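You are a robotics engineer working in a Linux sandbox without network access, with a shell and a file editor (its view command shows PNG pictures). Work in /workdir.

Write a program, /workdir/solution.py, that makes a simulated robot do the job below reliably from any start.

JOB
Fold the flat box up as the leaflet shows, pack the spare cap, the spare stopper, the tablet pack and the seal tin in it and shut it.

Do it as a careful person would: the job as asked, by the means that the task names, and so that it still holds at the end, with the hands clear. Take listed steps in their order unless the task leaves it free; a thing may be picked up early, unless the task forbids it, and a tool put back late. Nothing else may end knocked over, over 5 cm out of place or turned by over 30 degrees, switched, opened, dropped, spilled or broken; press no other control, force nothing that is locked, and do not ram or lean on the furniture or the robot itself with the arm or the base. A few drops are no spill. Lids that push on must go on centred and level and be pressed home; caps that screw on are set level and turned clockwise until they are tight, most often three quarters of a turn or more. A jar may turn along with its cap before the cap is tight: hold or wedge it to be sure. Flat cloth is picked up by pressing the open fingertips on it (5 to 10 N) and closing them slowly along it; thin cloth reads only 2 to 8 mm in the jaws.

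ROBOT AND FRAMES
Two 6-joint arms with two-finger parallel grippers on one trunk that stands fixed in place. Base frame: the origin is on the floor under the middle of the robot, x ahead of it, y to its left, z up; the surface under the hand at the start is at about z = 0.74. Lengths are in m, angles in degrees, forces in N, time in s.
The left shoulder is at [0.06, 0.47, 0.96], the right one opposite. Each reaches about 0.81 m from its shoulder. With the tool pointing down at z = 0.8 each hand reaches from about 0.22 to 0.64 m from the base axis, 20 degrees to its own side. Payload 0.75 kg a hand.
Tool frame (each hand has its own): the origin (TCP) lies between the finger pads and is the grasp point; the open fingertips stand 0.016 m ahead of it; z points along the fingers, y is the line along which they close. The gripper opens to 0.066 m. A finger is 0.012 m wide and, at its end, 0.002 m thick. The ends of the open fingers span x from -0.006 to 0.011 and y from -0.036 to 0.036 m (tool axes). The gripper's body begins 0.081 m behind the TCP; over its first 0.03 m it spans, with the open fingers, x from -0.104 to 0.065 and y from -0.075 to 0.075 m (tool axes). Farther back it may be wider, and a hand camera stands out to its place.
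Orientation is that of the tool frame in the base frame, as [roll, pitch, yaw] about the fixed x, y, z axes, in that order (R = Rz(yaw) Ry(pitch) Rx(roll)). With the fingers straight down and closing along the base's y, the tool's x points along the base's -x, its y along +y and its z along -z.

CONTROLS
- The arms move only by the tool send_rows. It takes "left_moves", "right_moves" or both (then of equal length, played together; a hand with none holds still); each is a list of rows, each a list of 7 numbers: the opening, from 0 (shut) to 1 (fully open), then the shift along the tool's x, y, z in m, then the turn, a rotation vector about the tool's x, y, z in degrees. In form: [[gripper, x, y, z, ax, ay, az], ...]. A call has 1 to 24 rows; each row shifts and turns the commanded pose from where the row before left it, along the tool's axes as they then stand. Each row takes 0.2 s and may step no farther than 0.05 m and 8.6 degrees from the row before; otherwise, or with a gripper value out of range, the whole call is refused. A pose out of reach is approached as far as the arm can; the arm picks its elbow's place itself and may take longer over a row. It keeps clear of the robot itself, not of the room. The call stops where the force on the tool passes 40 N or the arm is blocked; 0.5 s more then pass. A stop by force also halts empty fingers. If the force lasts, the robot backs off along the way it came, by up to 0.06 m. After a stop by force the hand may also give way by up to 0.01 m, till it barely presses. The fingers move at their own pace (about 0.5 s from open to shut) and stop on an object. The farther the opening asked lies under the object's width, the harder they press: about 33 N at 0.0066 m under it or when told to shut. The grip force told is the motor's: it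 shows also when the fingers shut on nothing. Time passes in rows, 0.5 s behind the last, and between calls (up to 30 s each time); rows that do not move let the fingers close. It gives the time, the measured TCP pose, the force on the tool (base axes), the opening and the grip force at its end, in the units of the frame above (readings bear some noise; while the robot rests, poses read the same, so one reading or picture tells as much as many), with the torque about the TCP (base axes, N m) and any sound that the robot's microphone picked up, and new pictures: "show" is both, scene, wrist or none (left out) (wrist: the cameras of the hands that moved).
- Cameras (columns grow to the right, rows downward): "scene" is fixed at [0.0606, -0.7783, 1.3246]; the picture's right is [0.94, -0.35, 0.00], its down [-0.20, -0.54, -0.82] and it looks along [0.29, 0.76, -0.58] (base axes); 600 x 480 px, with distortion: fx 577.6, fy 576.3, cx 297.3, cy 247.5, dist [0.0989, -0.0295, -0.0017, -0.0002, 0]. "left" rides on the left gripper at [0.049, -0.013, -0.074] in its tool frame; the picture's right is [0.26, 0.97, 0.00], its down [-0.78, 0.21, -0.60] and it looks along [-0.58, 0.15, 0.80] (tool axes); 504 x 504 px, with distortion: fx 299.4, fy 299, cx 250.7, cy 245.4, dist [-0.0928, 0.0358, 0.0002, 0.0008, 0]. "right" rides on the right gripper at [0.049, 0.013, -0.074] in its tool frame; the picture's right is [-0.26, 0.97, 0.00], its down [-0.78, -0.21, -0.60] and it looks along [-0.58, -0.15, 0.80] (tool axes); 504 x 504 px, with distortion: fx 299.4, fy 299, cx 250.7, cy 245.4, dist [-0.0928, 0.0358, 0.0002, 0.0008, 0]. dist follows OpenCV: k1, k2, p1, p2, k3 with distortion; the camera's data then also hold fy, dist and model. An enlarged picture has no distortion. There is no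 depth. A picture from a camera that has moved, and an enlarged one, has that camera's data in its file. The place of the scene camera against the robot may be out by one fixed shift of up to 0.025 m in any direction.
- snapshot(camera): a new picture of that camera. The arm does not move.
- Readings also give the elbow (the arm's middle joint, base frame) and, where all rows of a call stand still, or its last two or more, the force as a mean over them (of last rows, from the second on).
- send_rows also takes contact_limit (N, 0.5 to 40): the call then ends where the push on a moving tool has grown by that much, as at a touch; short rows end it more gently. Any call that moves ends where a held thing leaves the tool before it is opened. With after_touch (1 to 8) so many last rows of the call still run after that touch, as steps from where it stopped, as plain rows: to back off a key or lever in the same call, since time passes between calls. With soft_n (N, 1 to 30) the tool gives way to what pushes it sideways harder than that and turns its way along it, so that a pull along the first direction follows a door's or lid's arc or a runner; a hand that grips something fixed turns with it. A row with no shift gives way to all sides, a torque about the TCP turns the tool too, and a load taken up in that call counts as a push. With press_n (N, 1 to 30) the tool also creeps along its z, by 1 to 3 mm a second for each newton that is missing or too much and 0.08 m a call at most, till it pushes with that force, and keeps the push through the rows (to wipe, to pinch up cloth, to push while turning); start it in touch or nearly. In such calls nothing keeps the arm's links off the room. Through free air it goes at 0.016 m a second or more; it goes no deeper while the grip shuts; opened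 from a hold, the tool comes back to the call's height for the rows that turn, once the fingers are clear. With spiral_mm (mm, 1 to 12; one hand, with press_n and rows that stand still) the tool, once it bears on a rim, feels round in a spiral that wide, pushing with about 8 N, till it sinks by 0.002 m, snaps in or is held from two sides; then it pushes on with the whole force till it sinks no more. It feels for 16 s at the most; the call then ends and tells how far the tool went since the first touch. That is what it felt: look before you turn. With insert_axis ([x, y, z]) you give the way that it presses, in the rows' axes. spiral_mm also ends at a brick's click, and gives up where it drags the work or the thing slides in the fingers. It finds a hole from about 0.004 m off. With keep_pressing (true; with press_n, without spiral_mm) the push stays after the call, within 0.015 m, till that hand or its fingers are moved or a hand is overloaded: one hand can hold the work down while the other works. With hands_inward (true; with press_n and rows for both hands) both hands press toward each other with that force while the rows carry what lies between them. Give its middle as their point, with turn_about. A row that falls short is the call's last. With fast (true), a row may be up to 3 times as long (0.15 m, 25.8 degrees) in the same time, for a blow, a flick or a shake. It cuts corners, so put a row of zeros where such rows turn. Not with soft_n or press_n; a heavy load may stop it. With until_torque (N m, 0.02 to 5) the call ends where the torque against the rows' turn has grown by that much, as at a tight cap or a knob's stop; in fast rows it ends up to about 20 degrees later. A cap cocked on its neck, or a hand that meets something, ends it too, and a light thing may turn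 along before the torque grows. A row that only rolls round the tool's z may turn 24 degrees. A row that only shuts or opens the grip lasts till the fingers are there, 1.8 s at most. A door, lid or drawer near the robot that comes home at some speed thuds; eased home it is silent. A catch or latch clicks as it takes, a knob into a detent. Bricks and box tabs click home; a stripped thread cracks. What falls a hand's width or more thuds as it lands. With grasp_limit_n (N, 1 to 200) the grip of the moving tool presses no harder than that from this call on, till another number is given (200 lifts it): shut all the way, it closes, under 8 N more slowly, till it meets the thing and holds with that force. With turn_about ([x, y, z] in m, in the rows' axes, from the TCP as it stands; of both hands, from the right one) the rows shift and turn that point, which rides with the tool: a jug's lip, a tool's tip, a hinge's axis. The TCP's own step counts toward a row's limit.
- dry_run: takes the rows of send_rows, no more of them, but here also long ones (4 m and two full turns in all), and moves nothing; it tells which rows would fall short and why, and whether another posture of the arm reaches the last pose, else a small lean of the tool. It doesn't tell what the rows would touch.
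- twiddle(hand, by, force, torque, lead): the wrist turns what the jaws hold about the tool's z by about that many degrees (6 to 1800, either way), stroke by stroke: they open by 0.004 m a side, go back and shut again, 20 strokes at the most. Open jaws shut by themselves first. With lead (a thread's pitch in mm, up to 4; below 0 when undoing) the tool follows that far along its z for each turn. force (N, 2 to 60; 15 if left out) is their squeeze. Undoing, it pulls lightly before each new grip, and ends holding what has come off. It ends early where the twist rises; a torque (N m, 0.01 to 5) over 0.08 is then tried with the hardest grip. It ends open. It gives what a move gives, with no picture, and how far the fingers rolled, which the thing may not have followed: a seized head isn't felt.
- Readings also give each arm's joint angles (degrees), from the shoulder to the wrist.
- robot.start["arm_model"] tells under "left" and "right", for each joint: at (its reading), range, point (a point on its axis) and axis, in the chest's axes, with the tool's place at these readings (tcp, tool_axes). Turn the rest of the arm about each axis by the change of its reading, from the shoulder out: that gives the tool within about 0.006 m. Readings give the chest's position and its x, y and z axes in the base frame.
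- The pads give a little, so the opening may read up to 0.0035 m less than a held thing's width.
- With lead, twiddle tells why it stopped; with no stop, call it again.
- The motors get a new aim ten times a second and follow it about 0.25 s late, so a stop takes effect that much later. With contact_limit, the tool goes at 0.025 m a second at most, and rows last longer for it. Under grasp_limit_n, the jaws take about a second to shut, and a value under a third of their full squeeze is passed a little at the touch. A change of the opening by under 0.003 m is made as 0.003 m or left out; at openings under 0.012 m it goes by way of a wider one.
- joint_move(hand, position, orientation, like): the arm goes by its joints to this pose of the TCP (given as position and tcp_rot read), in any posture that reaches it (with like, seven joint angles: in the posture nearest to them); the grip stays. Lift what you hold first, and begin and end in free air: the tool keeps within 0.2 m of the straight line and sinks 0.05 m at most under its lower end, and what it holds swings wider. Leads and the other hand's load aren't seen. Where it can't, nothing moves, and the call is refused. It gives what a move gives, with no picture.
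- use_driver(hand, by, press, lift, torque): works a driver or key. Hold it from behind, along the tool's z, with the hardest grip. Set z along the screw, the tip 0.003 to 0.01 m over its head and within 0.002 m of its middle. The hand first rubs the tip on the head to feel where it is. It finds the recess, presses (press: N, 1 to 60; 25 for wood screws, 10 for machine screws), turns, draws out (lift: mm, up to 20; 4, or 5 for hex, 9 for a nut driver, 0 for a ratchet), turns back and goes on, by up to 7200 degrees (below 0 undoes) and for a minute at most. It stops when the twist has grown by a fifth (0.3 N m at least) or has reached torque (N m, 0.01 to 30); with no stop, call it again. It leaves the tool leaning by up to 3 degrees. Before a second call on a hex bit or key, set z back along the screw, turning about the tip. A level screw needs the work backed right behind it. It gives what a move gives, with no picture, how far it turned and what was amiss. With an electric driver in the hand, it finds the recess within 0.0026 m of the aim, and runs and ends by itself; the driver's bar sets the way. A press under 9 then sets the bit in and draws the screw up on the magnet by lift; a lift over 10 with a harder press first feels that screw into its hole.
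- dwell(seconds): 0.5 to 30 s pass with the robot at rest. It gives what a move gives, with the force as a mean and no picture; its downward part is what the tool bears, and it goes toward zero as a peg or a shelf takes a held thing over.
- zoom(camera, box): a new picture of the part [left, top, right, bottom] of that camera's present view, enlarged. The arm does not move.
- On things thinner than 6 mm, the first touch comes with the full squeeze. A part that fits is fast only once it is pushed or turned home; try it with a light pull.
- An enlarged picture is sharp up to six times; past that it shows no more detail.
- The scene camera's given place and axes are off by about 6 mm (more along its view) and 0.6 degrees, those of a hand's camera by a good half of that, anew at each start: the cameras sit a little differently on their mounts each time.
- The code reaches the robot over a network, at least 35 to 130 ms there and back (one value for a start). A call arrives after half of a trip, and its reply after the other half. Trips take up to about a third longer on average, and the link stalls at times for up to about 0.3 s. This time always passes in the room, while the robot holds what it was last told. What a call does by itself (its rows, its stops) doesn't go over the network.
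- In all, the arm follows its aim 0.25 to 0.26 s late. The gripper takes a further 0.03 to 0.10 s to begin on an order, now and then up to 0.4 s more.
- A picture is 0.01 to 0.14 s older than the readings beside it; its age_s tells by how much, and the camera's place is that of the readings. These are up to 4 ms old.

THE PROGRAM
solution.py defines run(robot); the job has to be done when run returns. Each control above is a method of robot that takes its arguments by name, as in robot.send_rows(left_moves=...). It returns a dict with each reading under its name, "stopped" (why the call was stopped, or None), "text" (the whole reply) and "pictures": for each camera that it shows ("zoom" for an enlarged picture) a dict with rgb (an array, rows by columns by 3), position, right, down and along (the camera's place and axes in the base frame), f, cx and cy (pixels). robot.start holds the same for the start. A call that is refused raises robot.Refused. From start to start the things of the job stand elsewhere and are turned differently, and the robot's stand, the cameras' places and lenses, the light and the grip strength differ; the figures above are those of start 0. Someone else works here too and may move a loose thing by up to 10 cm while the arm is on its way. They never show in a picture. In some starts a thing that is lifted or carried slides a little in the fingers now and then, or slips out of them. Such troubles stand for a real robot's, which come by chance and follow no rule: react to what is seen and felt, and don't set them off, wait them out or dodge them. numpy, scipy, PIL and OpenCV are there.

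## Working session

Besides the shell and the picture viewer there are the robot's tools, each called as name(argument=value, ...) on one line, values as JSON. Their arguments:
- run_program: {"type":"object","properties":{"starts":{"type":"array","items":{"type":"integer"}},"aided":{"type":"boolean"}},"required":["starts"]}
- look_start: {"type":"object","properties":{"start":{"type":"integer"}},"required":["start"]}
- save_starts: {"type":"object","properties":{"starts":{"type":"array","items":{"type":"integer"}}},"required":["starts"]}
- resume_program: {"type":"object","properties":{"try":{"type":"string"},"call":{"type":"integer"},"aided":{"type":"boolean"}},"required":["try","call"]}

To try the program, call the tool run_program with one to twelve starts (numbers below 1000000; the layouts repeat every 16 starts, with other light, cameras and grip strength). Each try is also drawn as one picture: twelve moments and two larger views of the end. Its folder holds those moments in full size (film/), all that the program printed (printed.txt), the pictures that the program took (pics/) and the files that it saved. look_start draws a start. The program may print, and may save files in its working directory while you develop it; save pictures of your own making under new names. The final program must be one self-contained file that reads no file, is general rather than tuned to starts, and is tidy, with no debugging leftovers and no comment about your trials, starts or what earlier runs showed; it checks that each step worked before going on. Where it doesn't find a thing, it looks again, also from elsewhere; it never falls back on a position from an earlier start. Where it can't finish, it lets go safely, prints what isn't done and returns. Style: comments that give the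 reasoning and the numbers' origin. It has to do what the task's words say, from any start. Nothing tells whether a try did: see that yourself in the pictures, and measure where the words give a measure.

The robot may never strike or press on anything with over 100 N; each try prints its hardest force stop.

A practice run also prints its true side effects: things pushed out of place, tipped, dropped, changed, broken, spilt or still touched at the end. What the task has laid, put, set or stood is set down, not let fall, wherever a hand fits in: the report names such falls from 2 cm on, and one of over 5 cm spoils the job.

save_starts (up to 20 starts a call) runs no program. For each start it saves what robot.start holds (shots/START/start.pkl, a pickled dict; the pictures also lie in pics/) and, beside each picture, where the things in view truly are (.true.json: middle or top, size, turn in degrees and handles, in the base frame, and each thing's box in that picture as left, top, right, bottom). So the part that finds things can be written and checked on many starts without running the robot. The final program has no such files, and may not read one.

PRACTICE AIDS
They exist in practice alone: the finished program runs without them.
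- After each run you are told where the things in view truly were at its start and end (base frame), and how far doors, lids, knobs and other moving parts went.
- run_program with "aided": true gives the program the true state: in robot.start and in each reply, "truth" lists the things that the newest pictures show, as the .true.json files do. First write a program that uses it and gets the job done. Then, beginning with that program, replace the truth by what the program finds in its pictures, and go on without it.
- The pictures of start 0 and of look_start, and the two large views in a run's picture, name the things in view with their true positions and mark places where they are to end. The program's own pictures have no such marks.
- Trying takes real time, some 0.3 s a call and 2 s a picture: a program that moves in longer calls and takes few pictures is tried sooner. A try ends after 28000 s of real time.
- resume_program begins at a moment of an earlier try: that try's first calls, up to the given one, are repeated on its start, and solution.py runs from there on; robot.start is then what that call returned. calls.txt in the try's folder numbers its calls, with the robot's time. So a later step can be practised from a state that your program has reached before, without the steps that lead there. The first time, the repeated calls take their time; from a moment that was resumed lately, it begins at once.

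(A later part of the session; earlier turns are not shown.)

View /tmp/a.png

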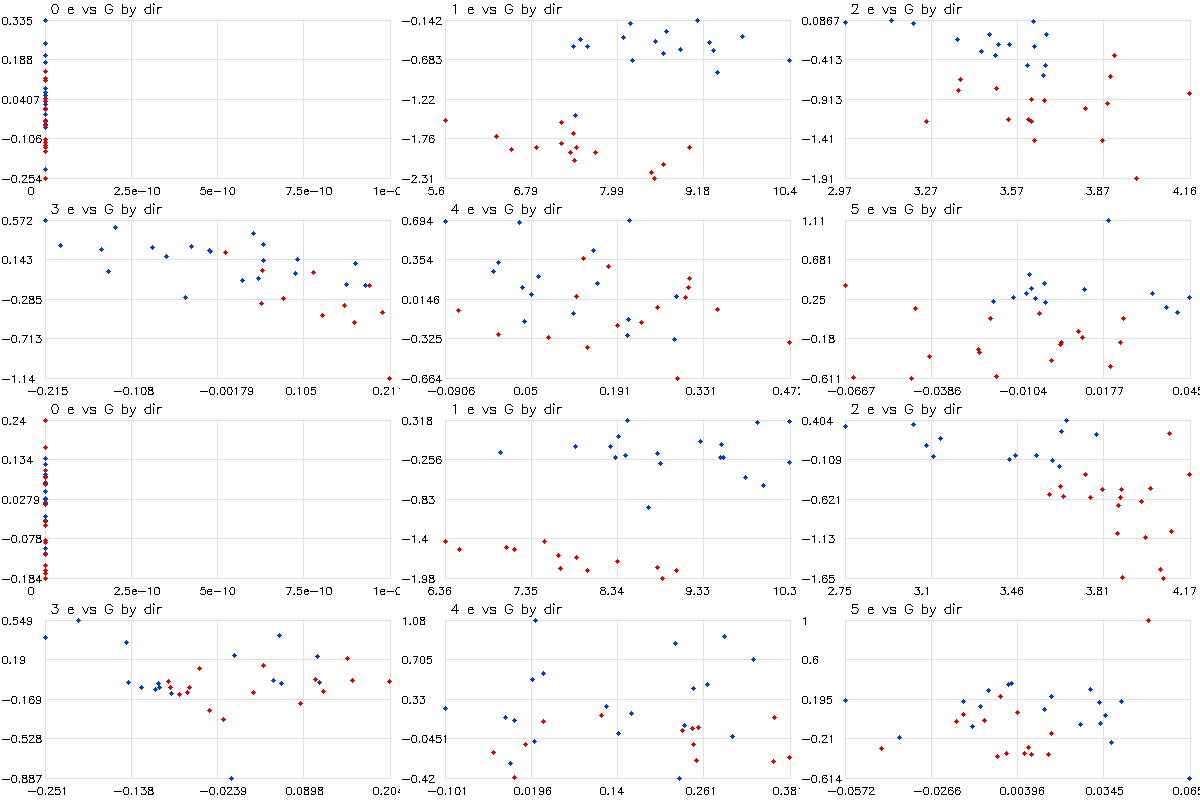

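```bash
cd /workdir/dev
cat > core.py <<'EOF'
import cv2
import numpy as np
from scipy.ndimage import gaussian_filter1d, map_coordinates
from scipy.spatial.transform import Rotation

# ----------------------------------------------------------------------------------------------
# Small geometry.  Lengths are in mm throughout, except in the robot's own calls.
# ----------------------------------------------------------------------------------------------
HANDS = ("left", "right")
TABLE = 740.0
UP = np.array([0.0, 0.0, 1.0])
DOWN = np.diag([-1.0, 1.0, -1.0])
rad, deg = np.radians, np.degrees


def vec(*a):
    return np.array(a, float)


def unit(v):
    v = np.asarray(v, float)
    return v / (np.linalg.norm(v) + 1e-12)


def rot_y(a):
    c, s = np.cos(a), np.sin(a)
    return np.array([[c, 0, s], [0, 1, 0], [-s, 0, c]])


def rot_z(a):
    c, s = np.cos(a), np.sin(a)
    return np.array([[c, -s, 0], [s, c, 0], [0, 0, 1]])


def expm(w):
    return cv2.Rodrigues(np.asarray(w, float))[0]


def logm(R):
    return Rotation.from_matrix(R).as_rotvec()


def tool(z, y):
    """Tool axes with the fingers along z that close as nearly along y as they can."""
    z = unit(z)
    y = unit(y - z * (z @ y))
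    return np.column_stack([np.cross(y, z), y, z])


class Trouble(Exception):
    """A step could not be done."""


# ----------------------------------------------------------------------------------------------
# The arms
# ----------------------------------------------------------------------------------------------
# Links as robot.start["arm_model"] gives them with all joints at zero.
TURNS = (rot_z, rot_y, rot_y, rot_z, rot_y, rot_z)
LINKS = np.array([[0, 0, 0], [59.55, 0, 300], [0, 0, 200], [0, 0, 100], [0, 0, 104.7], [0, 0, 95]])
UPPER, CRANK = np.hypot(59.55, 300), np.arctan2(59.55, 300)
FORE, HAND = 300.0, 199.7
# The joints' ranges less a margin for the lag; the elbow is straight at 11 degrees.
Q_LOW, Q_HIGH = rad([-170, -100, 22, -171, -101, -171]), rad([170, 66, 172, 171, 122, 171])
# Servo gains (N m / rad) and dry friction as a play (degrees) of this kind of arm.
GAIN = vec(55, 265, 227, 10, 37, 10)
PLAY = rad([0.05, 0.78, 0.35, 0.1, 0.15, 0.15])
SAG = rad(0.12)                 # rad per N m of own weight at the shoulder and the elbow
TIP = 16.0                      # fingertips ahead of the TCP
SPAN = 66.0                     # widest opening


def chain(q):
    """Pose of the TCP from the shoulder, and the joints' places and axes."""
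    R, p, places, axes = np.eye(3), np.zeros(3), [], []
    for turn, link, a in zip(TURNS, LINKS, q):
        places.append(p)
        axes.append(R[:, 2 if turn is rot_z else 1])
        R = R @ turn(a)
        p = p + R @ link
    return p, R, np.array(places), np.array(axes)


def unchain(p, R, near):
    """Joint angles for a TCP pose from the shoulder, with the wrist's posture nearest to `near`."""
    w = p - HAND * R[:, 2]
    c = (w @ w - UPPER ** 2 - FORE ** 2) / (2 * UPPER * FORE)
    bend = np.arccos(np.clip(c, -1, 1))
    waist = np.arctan2(w[1], w[0])
    lift = np.arctan2(np.hypot(w[0], w[1]), w[2]) - np.arctan2(FORE * np.sin(bend), UPPER + FORE * np.cos(bend))
    W = (rot_z(waist) @ rot_y(lift + bend)).T @ R
    both = [vec(waist, lift - CRANK, bend + CRANK, np.arctan2(s * W[1, 2], s * W[0, 2]),
                s * np.arccos(np.clip(W[2, 2], -1, 1)), np.arctan2(s * W[2, 1], -s * W[2, 0])) for s in (1, -1)]
    return min(both, key=lambda q: np.abs(q - near).sum())


def within(q):
    return bool((q > Q_LOW).all() and (q < Q_HIGH).all())


def sag(q):
    """How far the arm's own weight (about 0.8, 0.7 and 0.9 kg a link) pulls the joints down."""
    p, R, places, _ = chain(q)
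    reach = np.hypot(*np.array([0.68 * places[2], places[3], p - 125 * R[:, 2], places[2]])[:, :2].T) / 1000
    mass = vec(0.8, 0.7, 0.9)
    return SAG * 9.81 * vec(0, mass @ reach[:3], mass[1:] @ (reach[1:3] - reach[3]), 0, 0, 0)


class Pose:
    """Where a hand is to be: a point of the tool (`at`, tool axes) at p, the opening g in mm, and a push in N."""

    def __init__(self, p, R, g, at=(0, 0, TIP), push=(0, 0, 0)):
        self.p, self.R, self.g = np.array(p, float), R, float(g)
        self.at, self.push = np.array(at, float), np.array(push, float)

    @property
    def tcp(self):
        return self.p - self.R @ self.at

    def but(self, shift=(0, 0, 0), **changes):
        new = Pose(**{**vars(self), **changes})
        new.p = new.p + shift
        return new

    def toward(self, other, t):
        at = self.at + t * (other.at - self.at)
        return Pose(self.p + t * (other.p - self.p), self.R @ expm(t * logm(self.R.T @ other.R)),
                    self.g + t * (other.g - self.g), at, self.push + t * (other.push - self.push))


class Arm:
    """One arm: what its motors read, what it was told, and where its hand truly is."""

    def __init__(self, name, reading):
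        self.name = name
        self.side = 1 if name == "left" else -1
        self.shoulder = vec(60, 470 * self.side, 0) + 1000 * np.array(reading["chest position"])
        # Errors that the pictures reveal: 6 joint zeros, the base's shift and tilt, the camera's shift and turn.
        self.errors = np.zeros(17)
        self.q = self.angles(reading)
        self.read(reading)
        # The first command points straight down, at the place that the sagging arm hangs under.
        self.told = (chain(self.q - sag(self.q))[0], DOWN.copy())
        self.bias, self.slack, self.aim = np.zeros(6), np.zeros(6), self.q.copy()
        self.goal = Pose(*self.true(), SPAN, at=(0, 0, 0))

    def angles(self, reading):
        return rad(np.delete(reading[self.name + "_joint angles"], 2)) * vec(-self.side, 1, 1, -self.side, 1, -self.side)

    def read(self, reading):
        # The pose is read more finely than the joints, so the angles come from it.
        R = Rotation.from_euler("xyz", reading[self.name + "_tcp_rot"], degrees=True).as_matrix()
        rough = self.angles(reading)
        q = unchain(1000 * np.array(reading[self.name + "_position"]) - self.shoulder, R, rough)
        self.q = q if np.abs(q - rough).max() < rad(0.6) else rough
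        self.width = 1000 * reading[self.name + "_width"]
        self.force = np.array(reading[self.name + "_contact_force"])

    def true(self, q=None, errors=None):
        """The TCP's true pose for these motor angles."""
        e = self.errors if errors is None else errors
        p, R = chain((self.q if q is None else q) + e[:6])[:2]
        B = expm([e[9], e[10], 0])
        return self.shoulder + e[6:9] + B @ p, B @ R

    def point(self, at=None):
        p, R = self.true()
        return p + R @ (self.goal.at if at is None else np.asarray(at, float))

    def solve(self, pose, near=None):
        e = self.errors
        B = expm([e[9], e[10], 0])
        near = self.aim if near is None else near
        return unchain(B.T @ (pose.tcp - self.shoulder - e[6:9]), B.T @ pose.R, near + e[:6]) - e[:6]

    def rows(self, q, pose):
        """Rows that bring the motors to q: the command leads by the play, the sag and the wanted push."""
        self.slack = np.clip(self.slack + (q - self.aim) / rad(0.15), -1, 1)
        self.aim = q
        p, R, places, axes = chain(q)
        lever = np.cross(axes, p + R @ pose.at - places) / 1000
        p, R = chain(q + self.bias + PLAY * self.slack - sag(q) + lever @ pose.push / GAIN)[:2]
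        p0, R0 = self.told
        self.told = (p, R)
        return p - p0, R0, logm(R0.T @ R)

    def learn(self):
        """In free air, what is left between aim and reading is the command's own offset."""
        self.bias += 0.6 * np.clip(self.aim - self.q, -rad(1.5), rad(1.5)) * (np.abs(self.slack) > 0.9)


class Mover:
    """Plays paths for one or both hands."""

    def __init__(self, robot):
        self.robot = robot
        self.reading = robot.start
        self.arms = {h: Arm(h, robot.start) for h in HANDS}

    def take(self, reading):
        self.reading = reading
        for arm in self.arms.values():
            arm.read(reading)

    def straight(self, arm, poses, pace):
        """Joint angles along straight lines through the poses, at `pace` mm a row at the most."""
        path, last, q = [], arm.goal, arm.aim
        for pose in poses:
            last = Pose(last.tcp + last.R @ pose.at, last.R, last.g, pose.at, last.push)
            n = max(np.linalg.norm(pose.p - last.p) / pace, deg(np.linalg.norm(logm(last.R.T @ pose.R))) / min(7, pace),
                    np.linalg.norm(pose.push - last.push) / 4, abs(pose.g - last.g) / max(2 * pace, 8), 1)
            n = int(np.ceil(n))
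            for i in range(1, n + 1):
                step = last.toward(pose, i / n)
                q = arm.solve(step, q)
                if not within(q):
                    raise Trouble(f"the {arm.name} arm does not reach {step.p.round()}")
                path.append((q, step))
            last = pose
        return path

    def by_joints(self, arm, pose, q=None):
        """Joint angles on the shortest way in joint space; for free air."""
        q = arm.solve(pose) if q is None else q
        if not within(q):
            raise Trouble(f"the {arm.name} arm does not reach {pose.p.round()}")
        n = int(max(np.linalg.norm(pose.tcp - arm.goal.tcp) / 35, deg(np.abs(q - arm.aim)).max() / 7)) + 1
        return [(arm.aim + (q - arm.aim) * i / n, pose.but(g=arm.goal.g + (pose.g - arm.goal.g) * i / n))
                for i in range(1, n + 1)]

    def play(self, paths, rest=0, **options):
        """Sends the paths, stretched to one length, in as many calls as they need."""
        n = max(len(path) for path in paths.values())
        rows = {h: [] for h in paths}
        for i in range(n + rest):
            steps = {}
            for h, path in paths.items():
                q, pose = path[min((i + 1) * len(path) // n, len(path)) - 1] if (i + 1) * len(path) >= n else (self.arms[h].aim, self.arms[h].goal)
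                steps[h] = self.arms[h].rows(q, pose) + (pose.g,)
                self.arms[h].goal = pose
            parts = int(max(max(np.linalg.norm(d) / 48, deg(np.linalg.norm(w)) / 8.4) for d, _, w, _ in steps.values())) + 1
            for h, (d, R, w, g) in steps.items():
                for k in range(parts):
                    shift = (R @ expm(w * k / parts)).T @ d / parts / 1000
                    rows[h].append([float(x) for x in (np.clip(g / SPAN, 0, 1), *shift, *deg(w / parts))])
        total = len(next(iter(rows.values())))
        for i in range(0, total, 24):
            self.take(self.robot.send_rows(**{h + "_moves": r[i:i + 24] for h, r in rows.items()}, **options))
            if self.reading["stopped"]:
                self.after_stop(paths)
                return False
        return True

    def after_stop(self, hands):
        """A stop drops the rest of the call and leaves the command where the hand is."""
        for h in hands:
            arm = self.arms[h]
            arm.told = chain(arm.q - sag(arm.q))[:2]
            arm.aim, arm.slack, arm.bias = arm.q.copy(), np.zeros(6), np.zeros(6)
            arm.goal = Pose(*arm.true(), arm.goal.g, at=(0, 0, 0))

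    def go(self, pace=30, rest=0, free=False, **targets):
        options = {k: targets.pop(k) for k in list(targets) if k not in HANDS}
        paths = {h: self.straight(self.arms[h], t if isinstance(t, list) else [t], pace) for h, t in targets.items()}
        done = self.play(paths, rest, **options)
        if free and done:
            for h in targets:
                self.arms[h].learn()
        return done
EOF
cat > dbg.py <<'EOF'

# ---- development only
import pickle
_LOG = []
def log(*a):
    if not _LOG: _LOG.append(open('log.txt', 'w'))
    print(*a, file=_LOG[0], flush=True)
np.set_printoptions(precision=1, suppress=True, linewidth=170)
def truth(r): return {t['name'].replace('flat box ', ''): t for t in r.get('truth', [])}
def angles(r):
    T = truth(r)
    return ' '.join(f"{''.join(w[0] for w in n.split())}={t['now']:.0f}" for n, t in sorted(T.items()) if 'now' in t and abs(t['now']) >= .5) + (f"  box {T['flat box']['centre']} {T['flat box']['yaw']} tilt {T['flat box']['tilt']}" if 'flat box' in T else '')
class Spy:
    def __init__(s, robot): s._r = robot; s.start = robot.start; s.Refused = robot.Refused; s.n = 0; s.rec = []; s.keep('start', {}, robot.start)
    def keep(s, name, kw, r):
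        d = {k: v for k, v in r.items() if k not in ('pictures', 'text')}; d['call'] = name; d['n'] = s.n
        d['pics'] = {c: {k: v for k, v in p.items() if k != 'rgb'} for c, p in r.get('pictures', {}).items()}; s.rec.append(d)
    def __getattr__(s, name):
        def f(**kw):
            r = getattr(s._r, name)(**kw); s.n += 1; s.keep(name, kw, r)
            if r.get('stopped'): log('   STOP', s.n, r['stopped'])
            for k in r:
                if 'sound' in k or 'heard' in k: log('   SOUND', s.n, k, r[k])
            return r
        return f
    def save(s): pickle.dump(s.rec, open('rec.pkl', 'wb'))
EOF
cat > exp.py <<'EOF'
CAL={4:{'left':np.r_[rad([0.93,0.64,0.45,-3.39,-0.79,0.79]),1.15,4.14,-.38,rad([-.77,-.47]),[0]*6],'right':np.r_[rad([-0.61,-0.75,-0.37,1.54,0.23,2.65]),.56,1.3,-.22,rad([-.07,1.08]),[0]*6]}}
class Frame:
    def __init__(s,c,yaw): s.c=vec(c[0],c[1],740); s.R=rot_z(rad(yaw))
    def p(s,*v): return s.c+s.R@vec(*v)
    def d(s,*v): return s.R@vec(*v)
    def inv(s,p): return s.R.T@(p-s.c)
def run(robot):
    robot=Spy(robot)
    try: main(robot)
    finally: robot.save()
def main(robot):
    m=Mover(robot);L,R=m.arms['left'],m.arms['right']
    for h in HANDS:
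        m.arms[h].errors=CAL[4][h]; m.arms[h].goal=Pose(*m.arms[h].true(),66,at=(0,0,0))
    F=Frame([441,5],7)
    def rep(t,a=L,pic=True):
        log(robot.n,t,'goal',F.inv(a.goal.p),'is',F.inv(a.point()),'F',F.R.T@a.force,angles(robot.snapshot(camera='scene')) if pic else '')
    s,c=np.sin,np.cos
    Rr=tool(F.d(.25,.6,-.75),F.d(-1,.4,0)); Rl=tool(F.d(.25,-.45,-.85),F.d(1,0,.3))
    A=(0,-33,16)
    lp=lambda u,z,push=(0,0,0):Pose(F.p(u,30,z),Rl,66,A,F.d(*push))
    m.go(right=Pose(F.p(0,-40,80),Rr,0),left=lp(-140,80),free=True);rep('up',L,0);rep('',R,0)
    m.go(right=Pose(F.p(0,-40,20),Rr,0),left=lp(-140,25),free=True);rep('up',L,0);rep('',R,0)
    m.go(right=Pose(F.p(0,-40,12),Rr,0),left=lp(-140,12),free=True);rep('up',L,0);rep('',R,0)
    m.go(right=Pose(F.p(0,-40,6),Rr,0,push=(0,0,-12)),left=lp(-140,2,(0,0,-1)),pace=5);rep('down',L);rep('',R,0)
    m.go(left=lp(-133,2,(4,0,-1)),pace=3,show='wrist');rep('in')
    for a,f in((8,4),(20,3),(40,1),(65,0),(90,0)):
        m.go(left=lp(-91.5-41*c(rad(a)),2+37*s(rad(a)),(f,0,0)),pace=4,show='wrist');rep(a)
    for a in (110,130,150):
        m.go(left=lp(-135,32),pace=10);rep('released')
        m.go(left=[lp(-91.5,32),lp(-91.5-30*c(rad(a)),1.5+30*s(rad(a)))],pace=6);rep(a)
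    m.go(left=lp(-110,70),pace=10);rep('released')
    robot.dwell(seconds=20);rep('later')
EOF
cat core.py dbg.py exp.py > ../solution.py
```

```text
(no output)
```

run_program(starts=[4], aided=true)

```text
start 4: the program ran to its end; ended at 54 s after 33 calls; force stops 0; side effects: sp box is still touched; picture: runs/007_start4/film.png
truly, at the start (base frame, m): flat box middle [0.441, 0.005, 0.741], turned -173.0 degrees; spare cap middle [0.39, 0.353, 0.752], turned 129.0 degrees; flat box inside top [0.442, 0.003, 0.743], turned -173.0 degrees; spare stopper middle [0.501, 0.221, 0.753], turned 144.0 degrees; tablet pack middle [0.339, -0.312, 0.75], turned -94.0 degrees; seal tin middle [0.435, -0.375, 0.749], turned -31.0 degrees; flat box wall top middle [0.426, 0.125, 0.741], turned to -0.0 degrees (shut 90.0, open 0.0); flat box inner wall middle [0.423, 0.149, 0.741], turned to 0.0 degrees (shut 90.0, open 0.0); flat box front wall middle [0.429, 0.1, 0.741], turned to -0.0 degrees (shut 90.0, open 0.0); flat box right front ear middle [0.317, 0.088, 0.741], turned to -0.0 degrees (shut 90.0, open 0.0); flat box right back ear middle [0.341, -0.103, 0.741], turned to 0.0 degrees (shut 90.0, open 0.0); flat box left front ear middle [0.541, 0.116, 0.741], turned to -0.0 degrees (shut 90.0, open 0.0); flat box right side middle [0.329, -0.009, 0.741], turned to 0.0 degrees (shut 90.0, open 0.0); flat box right lid wing middle [0.363, -0.195, 0.741], turned to 0.0 degrees (shut 90.0, open 0.0); flat box back wall middle [0.453, -0.09, 0.741], turned to -0.0 degrees (shut 90.0, open 0.0); flat box left side middle [0.554, 0.019, 0.741], turned to 0.0 degrees (shut 90.0, open 0.0)
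truly, at the end (base frame, m): flat box middle [0.445, 0.007, 0.741], turned -173.0 degrees; flat box inside top [0.445, 0.005, 0.743], turned -173.0 degrees; spare stopper middle [0.501, 0.221, 0.753], turned 144.0 degrees; tablet pack middle [0.339, -0.312, 0.75], turned -94.0 degrees; seal tin middle [0.435, -0.375, 0.749], turned -31.0 degrees; flat box back wall middle [0.456, -0.088, 0.742], turned to 0.0 degrees (shut 90.0, open 0.0); flat box right side middle [0.332, -0.006, 0.742], turned to 0.8 degrees (shut 90.0, open 0.0); flat box right back ear middle [0.343, -0.101, 0.742], turned to 0.0 degrees (shut 90.0, open 0.0); flat box right front ear middle [0.321, 0.091, 0.742], turned to 0.0 degrees (shut 90.0, open 0.0); flat box left back ear middle [0.568, -0.075, 0.742], turned to 0.0 degrees (shut 90.0, open 0.0); flat box left side middle [0.557, 0.02, 0.742], turned to 0.0 degrees (shut 90.0, open 0.0); flat box lid middle [0.466, -0.178, 0.742], turned to -0.0 degrees (shut 90.0, open 0.0); flat box front wall middle [0.433, 0.102, 0.742], turned to 0.0 degrees (shut 90.0, open 0.0); flat box wall top middle [0.431, 0.126, 0.742], turned to -0.0 degrees (shut 90.0, open 0.0); flat box right lid wing middle [0.364, -0.193, 0.742], turned to -0.0 degrees (shut 90.0, open 0.0); flat box inner wall middle [0.428, 0.151, 0.742], turned to -0.0 degrees (shut 90.0, open 0.0)
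truly, parts that move: flat box wall top turns from 90 (shut) to 0 (open) degrees: -0 at the start, -0 to -0 on the way, -0 at the end; flat box inner wall turns from 90 (shut) to 0 (open) degrees: 0 at the start, 0 to 0 on the way, -0 at the end; flat box front wall turns from 90 (shut) to 0 (open) degrees: -0 at the start, -0 to -0 on the way, 0 at the end; flat box right front ear turns from 90 (shut) to 0 (open) degrees: -0 at the start, -0 to -0 on the way, 0 at the end; flat box right back ear turns from 90 (shut) to 0 (open) degrees: 0 at the start, 0 to 0 on the way, 0 at the end; flat box left front ear turns from 90 (shut) to 0 (open) degrees: -0 at the start, -0 to -0 on the way, -0 at the end; flat box right side turns from 90 (shut) to 0 (open) degrees: 0 at the start, 0 to 2.4 on the way, 0.8 at the end; flat box right lid wing turns from 90 (shut) to 0 (open) degrees: 0 at the start, 0 to 0 on the way, -0 at the end
```

```bash
cd /workdir && d=$(ls -dt runs/* | head -1); echo $d; cat $d/log.txt
```

```text
runs/007_start4
1 up goal [-140.   30.   80.] is [-140.1   30.5   78.1] F [ 0.6 -2.   3.6] 
1  goal [ -0. -40.  80.] is [  0.5 -40.9  78. ] F [-8.  -3.9  1.9] 
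2 up goal [-140.   30.   25.] is [-139.9   30.    24.2] F [ 0.6 -2.2  3.7] 
2  goal [ -0. -40.  20.] is [  0.3 -40.3  19.2] F [-6.4 -5.2  4.7] 
3 up goal [-140.   30.   12.] is [-140.7   31.1    9.8] F [0.2 2.3 4.3] 
3  goal [ -0. -40.  12.] is [  0.5 -39.9  11.7] F [-5.5 -4.5  5.1] 
4 down goal [-140.   30.    2.] is [-141.    30.9    4.2] F [-3.6  9.9 14.2]   box [0.442, 0.005, 0.741] -173.0 tilt 0
5  goal [ -0. -40.   6.] is [  0.1 -40.7   7.4] F [-7.4 -5.5 22.6] 
6 in goal [-133.   30.    2.] is [-136.    28.7    3.9] F [-9.9  9.5 12.9]   box [0.442, 0.005, 0.741] -173.0 tilt 0
8 8 goal [-132.1   30.     7.1] is [-131.6   30.7    5.9] F [-4.3  0.6 -7.5] rs=2  box [0.444, 0.006, 0.741] -174.0 tilt 0
10 20 goal [-130.    30.    14.7] is [-116.    35.4   14.3] F [ 1.6 -1.  -4.7] rs=1  box [0.444, 0.006, 0.741] -174.0 tilt 0
12 40 goal [-122.9   30.    25.8] is [-117.3   32.2   25.2] F [-0.2  0.3 -5.8] rs=1  box [0.444, 0.006, 0.741] -174.0 tilt 0
14 65 goal [-108.8   30.    35.5] is [-110.4   30.6   34.1] F [-0.7  0.5 -6.6] rs=1  box [0.444, 0.006, 0.741] -174.0 tilt 0
16 90 goal [-91.5  30.   39. ] is [-93.2  29.7  39. ] F [-4.2  8.   2.1] rs=1  box [0.444, 0.006, 0.741] -174.0 tilt 0
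18 released goal [-135.   30.   32.] is [-135.7   28.5   31.9] F [ 2.  -9.  -5.6] rs=1  box [0.444, 0.006, 0.741] -174.0 tilt 0
20 110 goal [-81.2  30.   29.7] is [-82.4  29.9  29.1] F [-4.7  8.   2.3] rs=1  box [0.444, 0.006, 0.741] -174.0 tilt 0
22 released goal [-135.   30.   32.] is [-134.6   29.2   32.5] F [ 3.7 -7.4 -6.5] rs=1  box [0.444, 0.006, 0.741] -174.0 tilt 0
24 130 goal [-72.2  30.   24.5] is [-73.6  29.3  24.3] F [-5.1  8.6  2.6] rs=1  box [0.444, 0.006, 0.741] -174.0 tilt 0
26 released goal [-135.   30.   32.] is [-134.8   29.6   32.8] F [ 4.1 -9.8 -4.1] rs=1  box [0.444, 0.006, 0.741] -174.0 tilt 0
28 150 goal [-65.5  30.   16.5] is [-66.2  28.4  17.6] F [-6.3  8.   2.6] rs=1  box [0.444, 0.006, 0.741] -173.0 tilt 0
30 released goal [-110.   30.   70.] is [-109.6   28.7   70.7] F [  5.  -10.2  -5.5] rs=1  box [0.444, 0.006, 0.741] -173.0 tilt 0
32 later goal [-110.   30.   70.] is [-109.6   28.7   70.7] F [  5.  -10.2  -5.5] rs=1  box [0.445, 0.007, 0.741] -173.0 tilt 0
```

```bash
cd /workdir/dev
python3 - <<'EOF'
s=open('core.py').read()
s=s.replace("def __init__(self, p, R, g, at=(0, 0, TIP), push=(0, 0, 0)):\n        self.p, self.R, self.g = np.array(p, float), R, float(g)","def __init__(self, p, R, g, at=(0, 0, TIP), push=(0, 0, 0), lead=1.0):\n        self.p, self.R, self.g, self.lead = np.array(p, float), R, float(g), lead")
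s=s.replace("self.push + t * (other.push - self.push))","self.push + t * (other.push - self.push), other.lead)")
s=s.replace("PLAY * self.slack -","PLAY * self.slack * pose.lead -")
open('core.py','w').write(s)
s=open('exp.py').read()
s=s[:s.index("    A=(0,-33,16)")]+'''    A=(5,-33,16)
    lp=lambda u,z,push=(0,0,0),lead=1:Pose(F.p(u,30,z),Rl,66,A,F.d(*push),lead)
    m.go(right=Pose(F.p(0,-40,80),Rr,0),left=lp(-140,80),free=True)
    m.go(right=Pose(F.p(0,-40,20),Rr,0),left=lp(-140,25),free=True)
    m.go(right=Pose(F.p(0,-40,6),Rr,0),pace=5)
    m.go(right=Pose(F.p(0,-40,6),Rr,0,push=(0,0,-24),lead=0),pace=5);rep('hold',R)
    for f in(7,10,14):
        m.go(left=[lp(-140,12),lp(-140,0)],pace=6)
        m.go(left=lp(-137,0,(0,0,-1),0),pace=5);rep('down',L,0)
        m.go(left=lp(-133,0,(f,0,-1),0),pace=3);rep('in')
        for a in(4,10,20):
            m.go(left=lp(-91.5-41.5*c(rad(a)),1+41*s(rad(a)),(f,0,0)),pace=2);rep(a)
        T=truth(robot.snapshot(camera='scene'))
        if T['right side']['now']>8: break
        m.go(left=[lp(-133,20),lp(-140,20)])
        F=Frame(vec(*T['flat box']['centre'])*1000,T['flat box']['yaw']+180)
    for a,f in((40,2),(65,0),(90,0)):
        m.go(left=lp(-91.5-41*c(rad(a)),2+35*s(rad(a)),(f,0,0)),pace=4,show='wrist');rep(a)
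'''+s[s.index("    for a in (110"):]
open('exp.py','w').write(s)
EOF
cat core.py dbg.py exp.py > ../solution.py
```

```text
(no output)
```

run_program(starts=[4], aided=true)

```text
start 4: the program ran to its end; ended at 59 s after 38 calls; force stops 0; side effects: sp box is still touched; picture: runs/008_start4/film.png
truly, at the start (base frame, m): flat box middle [0.441, 0.005, 0.741], turned -173.0 degrees; spare cap middle [0.39, 0.353, 0.752], turned 129.0 degrees; flat box inside top [0.442, 0.003, 0.743], turned -173.0 degrees; spare stopper middle [0.501, 0.221, 0.753], turned 144.0 degrees; tablet pack middle [0.339, -0.312, 0.75], turned -94.0 degrees; seal tin middle [0.435, -0.375, 0.749], turned -31.0 degrees; flat box wall top middle [0.426, 0.125, 0.741], turned to -0.0 degrees (shut 90.0, open 0.0); flat box inner wall middle [0.423, 0.149, 0.741], turned to 0.0 degrees (shut 90.0, open 0.0); flat box front wall middle [0.429, 0.1, 0.741], turned to -0.0 degrees (shut 90.0, open 0.0); flat box right front ear middle [0.317, 0.088, 0.741], turned to -0.0 degrees (shut 90.0, open 0.0); flat box right back ear middle [0.341, -0.103, 0.741], turned to 0.0 degrees (shut 90.0, open 0.0); flat box left front ear middle [0.541, 0.116, 0.741], turned to -0.0 degrees (shut 90.0, open 0.0); flat box right side middle [0.329, -0.009, 0.741], turned to 0.0 degrees (shut 90.0, open 0.0); flat box right lid wing middle [0.363, -0.195, 0.741], turned to 0.0 degrees (shut 90.0, open 0.0); flat box back wall middle [0.453, -0.09, 0.741], turned to -0.0 degrees (shut 90.0, open 0.0); flat box left side middle [0.554, 0.019, 0.741], turned to 0.0 degrees (shut 90.0, open 0.0)
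truly, at the end (base frame, m): flat box middle [0.443, 0.003, 0.741], turned -174.0 degrees; flat box inside top [0.444, 0.001, 0.743], turned -174.0 degrees; spare stopper middle [0.501, 0.221, 0.753], turned 144.0 degrees; tablet pack middle [0.339, -0.312, 0.75], turned -94.0 degrees; seal tin middle [0.435, -0.375, 0.749], turned -31.0 degrees; flat box back wall middle [0.453, -0.093, 0.741], turned to 0.0 degrees (shut 90.0, open 0.0); flat box right side middle [0.331, -0.009, 0.741], turned to 0.0 degrees (shut 90.0, open 0.0); flat box right back ear middle [0.341, -0.103, 0.742], turned to 0.0 degrees (shut 90.0, open 0.0); flat box right front ear middle [0.321, 0.088, 0.742], turned to 0.0 degrees (shut 90.0, open 0.0); flat box left back ear middle [0.565, -0.08, 0.742], turned to 0.0 degrees (shut 90.0, open 0.0); flat box left side middle [0.556, 0.014, 0.742], turned to 0.0 degrees (shut 90.0, open 0.0); flat box lid middle [0.462, -0.183, 0.742], turned to -0.0 degrees (shut 90.0, open 0.0); flat box front wall middle [0.434, 0.098, 0.742], turned to 0.0 degrees (shut 90.0, open 0.0); flat box wall top middle [0.431, 0.123, 0.742], turned to -0.0 degrees (shut 90.0, open 0.0); flat box right lid wing middle [0.36, -0.196, 0.742], turned to 0.0 degrees (shut 90.0, open 0.0); flat box inner wall middle [0.429, 0.147, 0.742], turned to -0.0 degrees (shut 90.0, open 0.0)
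truly, parts that move: flat box wall top turns from 90 (shut) to 0 (open) degrees: -0 at the start, -0 to -0 on the way, -0 at the end; flat box inner wall turns from 90 (shut) to 0 (open) degrees: 0 at the start, 0 to 0 on the way, -0 at the end; flat box front wall turns from 90 (shut) to 0 (open) degrees: -0 at the start, -0 to -0 on the way, 0 at the end; flat box right front ear turns from 90 (shut) to 0 (open) degrees: -0 at the start, -0 to -0 on the way, 0 at the end; flat box right back ear turns from 90 (shut) to 0 (open) degrees: 0 at the start, 0 to 0 on the way, 0 at the end; flat box left front ear turns from 90 (shut) to 0 (open) degrees: -0 at the start, -0 to -0 on the way, -0 at the end; flat box right side turns from 90 (shut) to 0 (open) degrees: 0 at the start, 0 to 9.9 on the way, 0 at the end; flat box right lid wing turns from 90 (shut) to 0 (open) degrees: 0 at the start, 0 to 0 on the way, 0 at the end
```

```bash
cd /workdir && d=$(ls -dt runs/* | head -1); echo $d; cat $d/log.txt
```

```text
runs/008_start4
4 hold goal [ -0. -40.   6.] is [ -0.4 -39.7   7.6] F [ 3.8  4.9 23.2]   box [0.442, 0.005, 0.741] -173.0 tilt 0
7 down goal [-137.   30.    0.] is [-138.8   30.6    2.4] F [-2.3  6.9  3.6] 
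8 in goal [-133.   30.    0.] is [-132.9   32.5    2.2] F [-10.1   7.6   7.1]   box [0.442, 0.004, 0.741] -173.0 tilt 0
10 4 goal [-132.9   30.     3.9] is [-132.1   32.9    2.5] F [-7.8  2.6 -3.4] rs=1  box [0.443, 0.004, 0.741] -173.0 tilt 0
12 10 goal [-132.4   30.     8.1] is [-131.7   33.2    3.9] F [-7.3 -0.4 -7.4] rs=2  box [0.443, 0.004, 0.741] -174.0 tilt 0
14 20 goal [-130.5   30.    15. ] is [-130.3   33.5    9.2] F [-6.9 -0.8 -8.6] rs=10  box [0.443, 0.003, 0.741] -174.0 tilt 0
17 40 goal [-122.9   30.    24.5] is [-113.6   33.6   25.1] F [ 0.9 -2.6 -6.3]   box [0.444, 0.003, 0.741] -174.0 tilt 0
19 65 goal [-108.8   30.    33.7] is [-110.9   30.2   32.2] F [-0.3  0.2 -5.8]   box [0.444, 0.003, 0.741] -174.0 tilt 0
21 90 goal [-91.5  30.   37. ] is [-93.1  30.   35.8] F [-4.9  8.6  0.6]   box [0.444, 0.003, 0.741] -174.0 tilt 0
23 released goal [-135.   30.   32.] is [-136.8   28.9   32. ] F [ 3.  -9.2 -5.4]   box [0.444, 0.003, 0.741] -174.0 tilt 0
25 110 goal [-81.2  30.   29.7] is [-83.4  29.7  29.5] F [-4.8  9.1  1.8]   box [0.444, 0.003, 0.741] -174.0 tilt 0
27 released goal [-135.   30.   32.] is [-135.   30.   31.] F [ 3.8 -9.3 -4.5]   box [0.444, 0.003, 0.741] -174.0 tilt 0
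29 130 goal [-72.2  30.   24.5] is [-74.3  29.8  24.3] F [-5.4  8.1  1.3]   box [0.444, 0.003, 0.741] -174.0 tilt 0
31 released goal [-135.   30.   32.] is [-135.4   29.7   31.2] F [ 3.4 -9.6 -6. ]   box [0.444, 0.003, 0.741] -174.0 tilt 0
33 150 goal [-65.5  30.   16.5] is [-68.5  29.   16. ] F [-4.1  7.4  3.5]   box [0.444, 0.003, 0.741] -174.0 tilt 0
35 released goal [-110.   30.   70.] is [-110.    28.7   69.7] F [ 4.6 -7.9 -4.9]   box [0.444, 0.003, 0.741] -174.0 tilt 0
37 later goal [-110.   30.   70.] is [-110.    28.7   69.7] F [ 4.6 -7.9 -4.9]   box [0.443, 0.003, 0.741] -174.0 tilt 0
```

```bash
cd /workdir/dev && python3 - <<'EOF'
s=open('exp.py').read()
s=s.replace("for f in(7,10,14)","for f in(8,11,14)").replace("for a in(4,10,20):","for a in(10,20,30,40,50):").replace("for a,f in((40,2),(65,0),(90,0))","for a,f in((60,6),(70,3),(90,0))").replace("2+35*s(rad(a))","1+38*s(rad(a))")
open('exp.py','w').write(s)
EOF
cat core.py dbg.py exp.py > ../solution.py
```

```text
(no output)
```

run_program(starts=[4], aided=true)

```text
start 4: the program ran to its end; ended at 92 s after 75 calls; force stops 0; side effects: sp box is still touched; picture: runs/009_start4/film.png
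truly, at the start (base frame, m): flat box middle [0.441, 0.005, 0.741], turned -173.0 degrees; spare cap middle [0.39, 0.353, 0.752], turned 129.0 degrees; flat box inside top [0.442, 0.003, 0.743], turned -173.0 degrees; spare stopper middle [0.501, 0.221, 0.753], turned 144.0 degrees; tablet pack middle [0.339, -0.312, 0.75], turned -94.0 degrees; seal tin middle [0.435, -0.375, 0.749], turned -31.0 degrees; flat box wall top middle [0.426, 0.125, 0.741], turned to -0.0 degrees (shut 90.0, open 0.0); flat box inner wall middle [0.423, 0.149, 0.741], turned to 0.0 degrees (shut 90.0, open 0.0); flat box front wall middle [0.429, 0.1, 0.741], turned to -0.0 degrees (shut 90.0, open 0.0); flat box right front ear middle [0.317, 0.088, 0.741], turned to -0.0 degrees (shut 90.0, open 0.0); flat box right back ear middle [0.341, -0.103, 0.741], turned to 0.0 degrees (shut 90.0, open 0.0); flat box left front ear middle [0.541, 0.116, 0.741], turned to -0.0 degrees (shut 90.0, open 0.0); flat box right side middle [0.329, -0.009, 0.741], turned to 0.0 degrees (shut 90.0, open 0.0); flat box right lid wing middle [0.363, -0.195, 0.741], turned to 0.0 degrees (shut 90.0, open 0.0); flat box back wall middle [0.453, -0.09, 0.741], turned to -0.0 degrees (shut 90.0, open 0.0); flat box left side middle [0.554, 0.019, 0.741], turned to 0.0 degrees (shut 90.0, open 0.0)
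truly, at the end (base frame, m): flat box middle [0.468, -0.009, 0.741], turned 173.0 degrees; spare cap middle [0.39, 0.353, 0.752], turned 129.0 degrees; flat box inside top [0.468, -0.011, 0.743], turned 173.0 degrees; spare stopper middle [0.501, 0.221, 0.753], turned 144.0 degrees; tablet pack middle [0.337, -0.312, 0.75], turned -91.0 degrees; seal tin middle [0.435, -0.375, 0.749], turned -31.0 degrees; flat box back wall middle [0.456, -0.104, 0.742], turned to 0.0 degrees (shut 90.0, open 0.0); flat box right side middle [0.356, 0.005, 0.742], turned to 0.1 degrees (shut 90.0, open 0.0); flat box right back ear middle [0.344, -0.089, 0.742], turned to 0.1 degrees (shut 90.0, open 0.0); flat box right front ear middle [0.369, 0.102, 0.742], turned to 0.0 degrees (shut 90.0, open 0.0); flat box left back ear middle [0.568, -0.118, 0.742], turned to 0.1 degrees (shut 90.0, open 0.0); flat box left side middle [0.581, -0.024, 0.742], turned to 0.1 degrees (shut 90.0, open 0.0); flat box lid middle [0.444, -0.194, 0.742], turned to -0.1 degrees (shut 90.0, open 0.0); flat box front wall middle [0.481, 0.086, 0.742], turned to 0.2 degrees (shut 90.0, open 0.0); flat box wall top middle [0.484, 0.11, 0.742], turned to 0.0 degrees (shut 90.0, open 0.0); flat box right lid wing middle [0.342, -0.183, 0.742], turned to 0.0 degrees (shut 90.0, open 0.0)
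truly, parts that move: flat box wall top turns from 90 (shut) to 0 (open) degrees: -0 at the start, -0 to -0 on the way, 0 at the end; flat box inner wall turns from 90 (shut) to 0 (open) degrees: 0 at the start, 0 to 0 on the way, 0 at the end; flat box front wall turns from 90 (shut) to 0 (open) degrees: -0 at the start, -0 to 0.2 on the way, 0.2 at the end; flat box right front ear turns from 90 (shut) to 0 (open) degrees: -0 at the start, -0 to 0.1 on the way, 0 at the end; flat box right back ear turns from 90 (shut) to 0 (open) degrees: 0 at the start, 0 to 0.1 on the way, 0.1 at the end; flat box left front ear turns from 90 (shut) to 0 (open) degrees: -0 at the start, -0 to -0 on the way, -0 at the end; flat box right side turns from 90 (shut) to 0 (open) degrees: 0 at the start, 0 to 0.3 on the way, 0.1 at the end; flat box right lid wing turns from 90 (shut) to 0 (open) degrees: 0 at the start, 0 to 0 on the way, 0 at the end
```

```bash
cd /workdir && d=$(ls -dt runs/* | head -1); echo $d; cat $d/log.txt
```

```text
runs/009_start4
4 hold goal [ -0. -40.   6.] is [ -0.1 -40.5   7.6] F [ 4.6  4.2 24.7]   box [0.442, 0.005, 0.741] -173.0 tilt 0
7 down goal [-137.   30.    0.] is [-138.1   30.2    3. ] F [-2.3  6.   4.3] 
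8 in goal [-133.   30.    0.] is [-131.7   32.3    2.9] F [-12.5   9.4   4.9]   box [0.443, 0.004, 0.741] -174.0 tilt 0
10 10 goal [-132.4   30.     8.1] is [-92.4  45.9   8.9] F [ 1.   1.9 -6.2]   box [0.446, 0.002, 0.741] -175.0 tilt 0
12 20 goal [-130.5   30.    15. ] is [-94.7  43.3  16.1] F [-0.4 -2.5 -5.8]   box [0.446, 0.002, 0.741] -175.0 tilt 0
14 30 goal [-127.4   30.    21.5] is [-91.7  42.6  23.6] F [-0.1 -0.7 -7.1]   box [0.446, 0.002, 0.741] -175.0 tilt 0
16 40 goal [-123.3   30.    27.4] is [-87.9  43.2  28.9] F [-0.4  1.  -6.3]   box [0.446, 0.002, 0.741] -175.0 tilt 0
18 50 goal [-118.2   30.    32.4] is [-82.5  43.3  34.1] F [-1.2  0.1 -6.3]   box [0.446, 0.002, 0.741] -175.0 tilt 0
23 down goal [-137.   30.    0.] is [-141.    29.2    2.1] F [-3.   3.9  3.7] 
24 in goal [-133.   30.    0.] is [-116.9   37.5    3.5] F [-11.9   9.2   3.4]   box [0.459, -0.004, 0.741] 178.0 tilt 0
26 10 goal [-132.4   30.     8.1] is [-80.9  52.2  11.4] F [ 0.7  1.4 -6.4]   box [0.46, -0.005, 0.741] 178.0 tilt 0
28 20 goal [-130.5   30.    15. ] is [-83.   49.6  17.8] F [-0.9  0.2 -7.2]   box [0.46, -0.005, 0.741] 178.0 tilt 0
30 30 goal [-127.4   30.    21.5] is [-79.6  49.1  24.6] F [ 0.3  0.3 -6. ]   box [0.46, -0.005, 0.741] 178.0 tilt 0
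32 40 goal [-123.3   30.    27.4] is [-74.5  49.8  30.7] F [-0.6  1.6 -6.3]   box [0.46, -0.005, 0.741] 178.0 tilt 0
34 50 goal [-118.2   30.    32.4] is [-68.5  50.3  36.7] F [ 0.1  0.4 -5.9]   box [0.46, -0.005, 0.741] 178.0 tilt 0
39 down goal [-137.   30.    0.] is [-139.4   30.1    2.2] F [-4.5  5.4  3.9] 
40 in goal [-133.   30.    0.] is [-75.6  62.4   9.3] F [-1.5  5.6  1.4]   box [0.469, -0.01, 0.741] 173.0 tilt 0
42 10 goal [-132.4   30.     8.1] is [-77.1  57.2  16.8] F [-0.4  0.9 -6.5]   box [0.469, -0.01, 0.741] 173.0 tilt 0
44 20 goal [-130.5   30.    15. ] is [-74.9  56.4  23.2] F [ 0.  -1.2 -6.4]   box [0.469, -0.01, 0.741] 173.0 tilt 0
46 30 goal [-127.4   30.    21.5] is [-71.8  57.5  29.4] F [ 0.4 -0.3 -6.5]   box [0.469, -0.01, 0.741] 173.0 tilt 0
48 40 goal [-123.3   30.    27.4] is [-66.8  58.   35.6] F [ 1.6 -1.3 -5.3]   box [0.469, -0.01, 0.741] 173.0 tilt 0
50 50 goal [-118.2   30.    32.4] is [-61.6  59.1  41.4] F [-0.4 -0.4 -6.4]   box [0.469, -0.01, 0.741] 173.0 tilt 0
54 60 goal [-112.    30.    33.9] is [-90.7  42.4  38.3] F [-5.3  6.6  2.7]   box [0.469, -0.009, 0.741] 173.0 tilt 0
56 70 goal [-105.5   30.    36.7] is [-94.   36.6  38.1] F [-6.4  7.2  2.2]   box [0.469, -0.009, 0.741] 173.0 tilt 0
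58 90 goal [-91.5  30.   39. ] is [-92.   29.7  38.9] F [-6.2  6.9  1.6]   box [0.469, -0.009, 0.741] 173.0 tilt 0
60 released goal [-135.   30.   32.] is [-136.5   28.5   31.5] F [ 6.7 -7.2 -5.6]   box [0.469, -0.009, 0.741] 173.0 tilt 0
62 110 goal [-81.2  30.   29.7] is [-83.7  29.1  29.3] F [-7.8  6.5  1.8]   box [0.469, -0.009, 0.741] 173.0 tilt 0
64 released goal [-135.   30.   32.] is [-135.6   29.1   31.7] F [ 7.2 -7.6 -4.5]   box [0.469, -0.009, 0.741] 173.0 tilt 0
66 130 goal [-72.2  30.   24.5] is [-74.1  28.5  24. ] F [-7.3  6.5  1.9]   box [0.469, -0.009, 0.741] 173.0 tilt 0
68 released goal [-135.   30.   32.] is [-135.4   29.7   31.5] F [ 6.8 -7.  -4.8]   box [0.469, -0.009, 0.741] 173.0 tilt 0
70 150 goal [-65.5  30.   16.5] is [-68.2  29.5  16.6] F [-7.5  7.2  2.8]   box [0.469, -0.009, 0.741] 173.0 tilt 0
72 released goal [-110.   30.   70.] is [-110.7   29.4   69.7] F [ 7.  -6.7 -4.9]   box [0.469, -0.009, 0.741] 173.0 tilt 0
74 later goal [-110.   30.   70.] is [-110.7   29.4   69.7] F [ 7.  -6.7 -4.9]   box [0.468, -0.009, 0.741] 173.0 tilt 0
```

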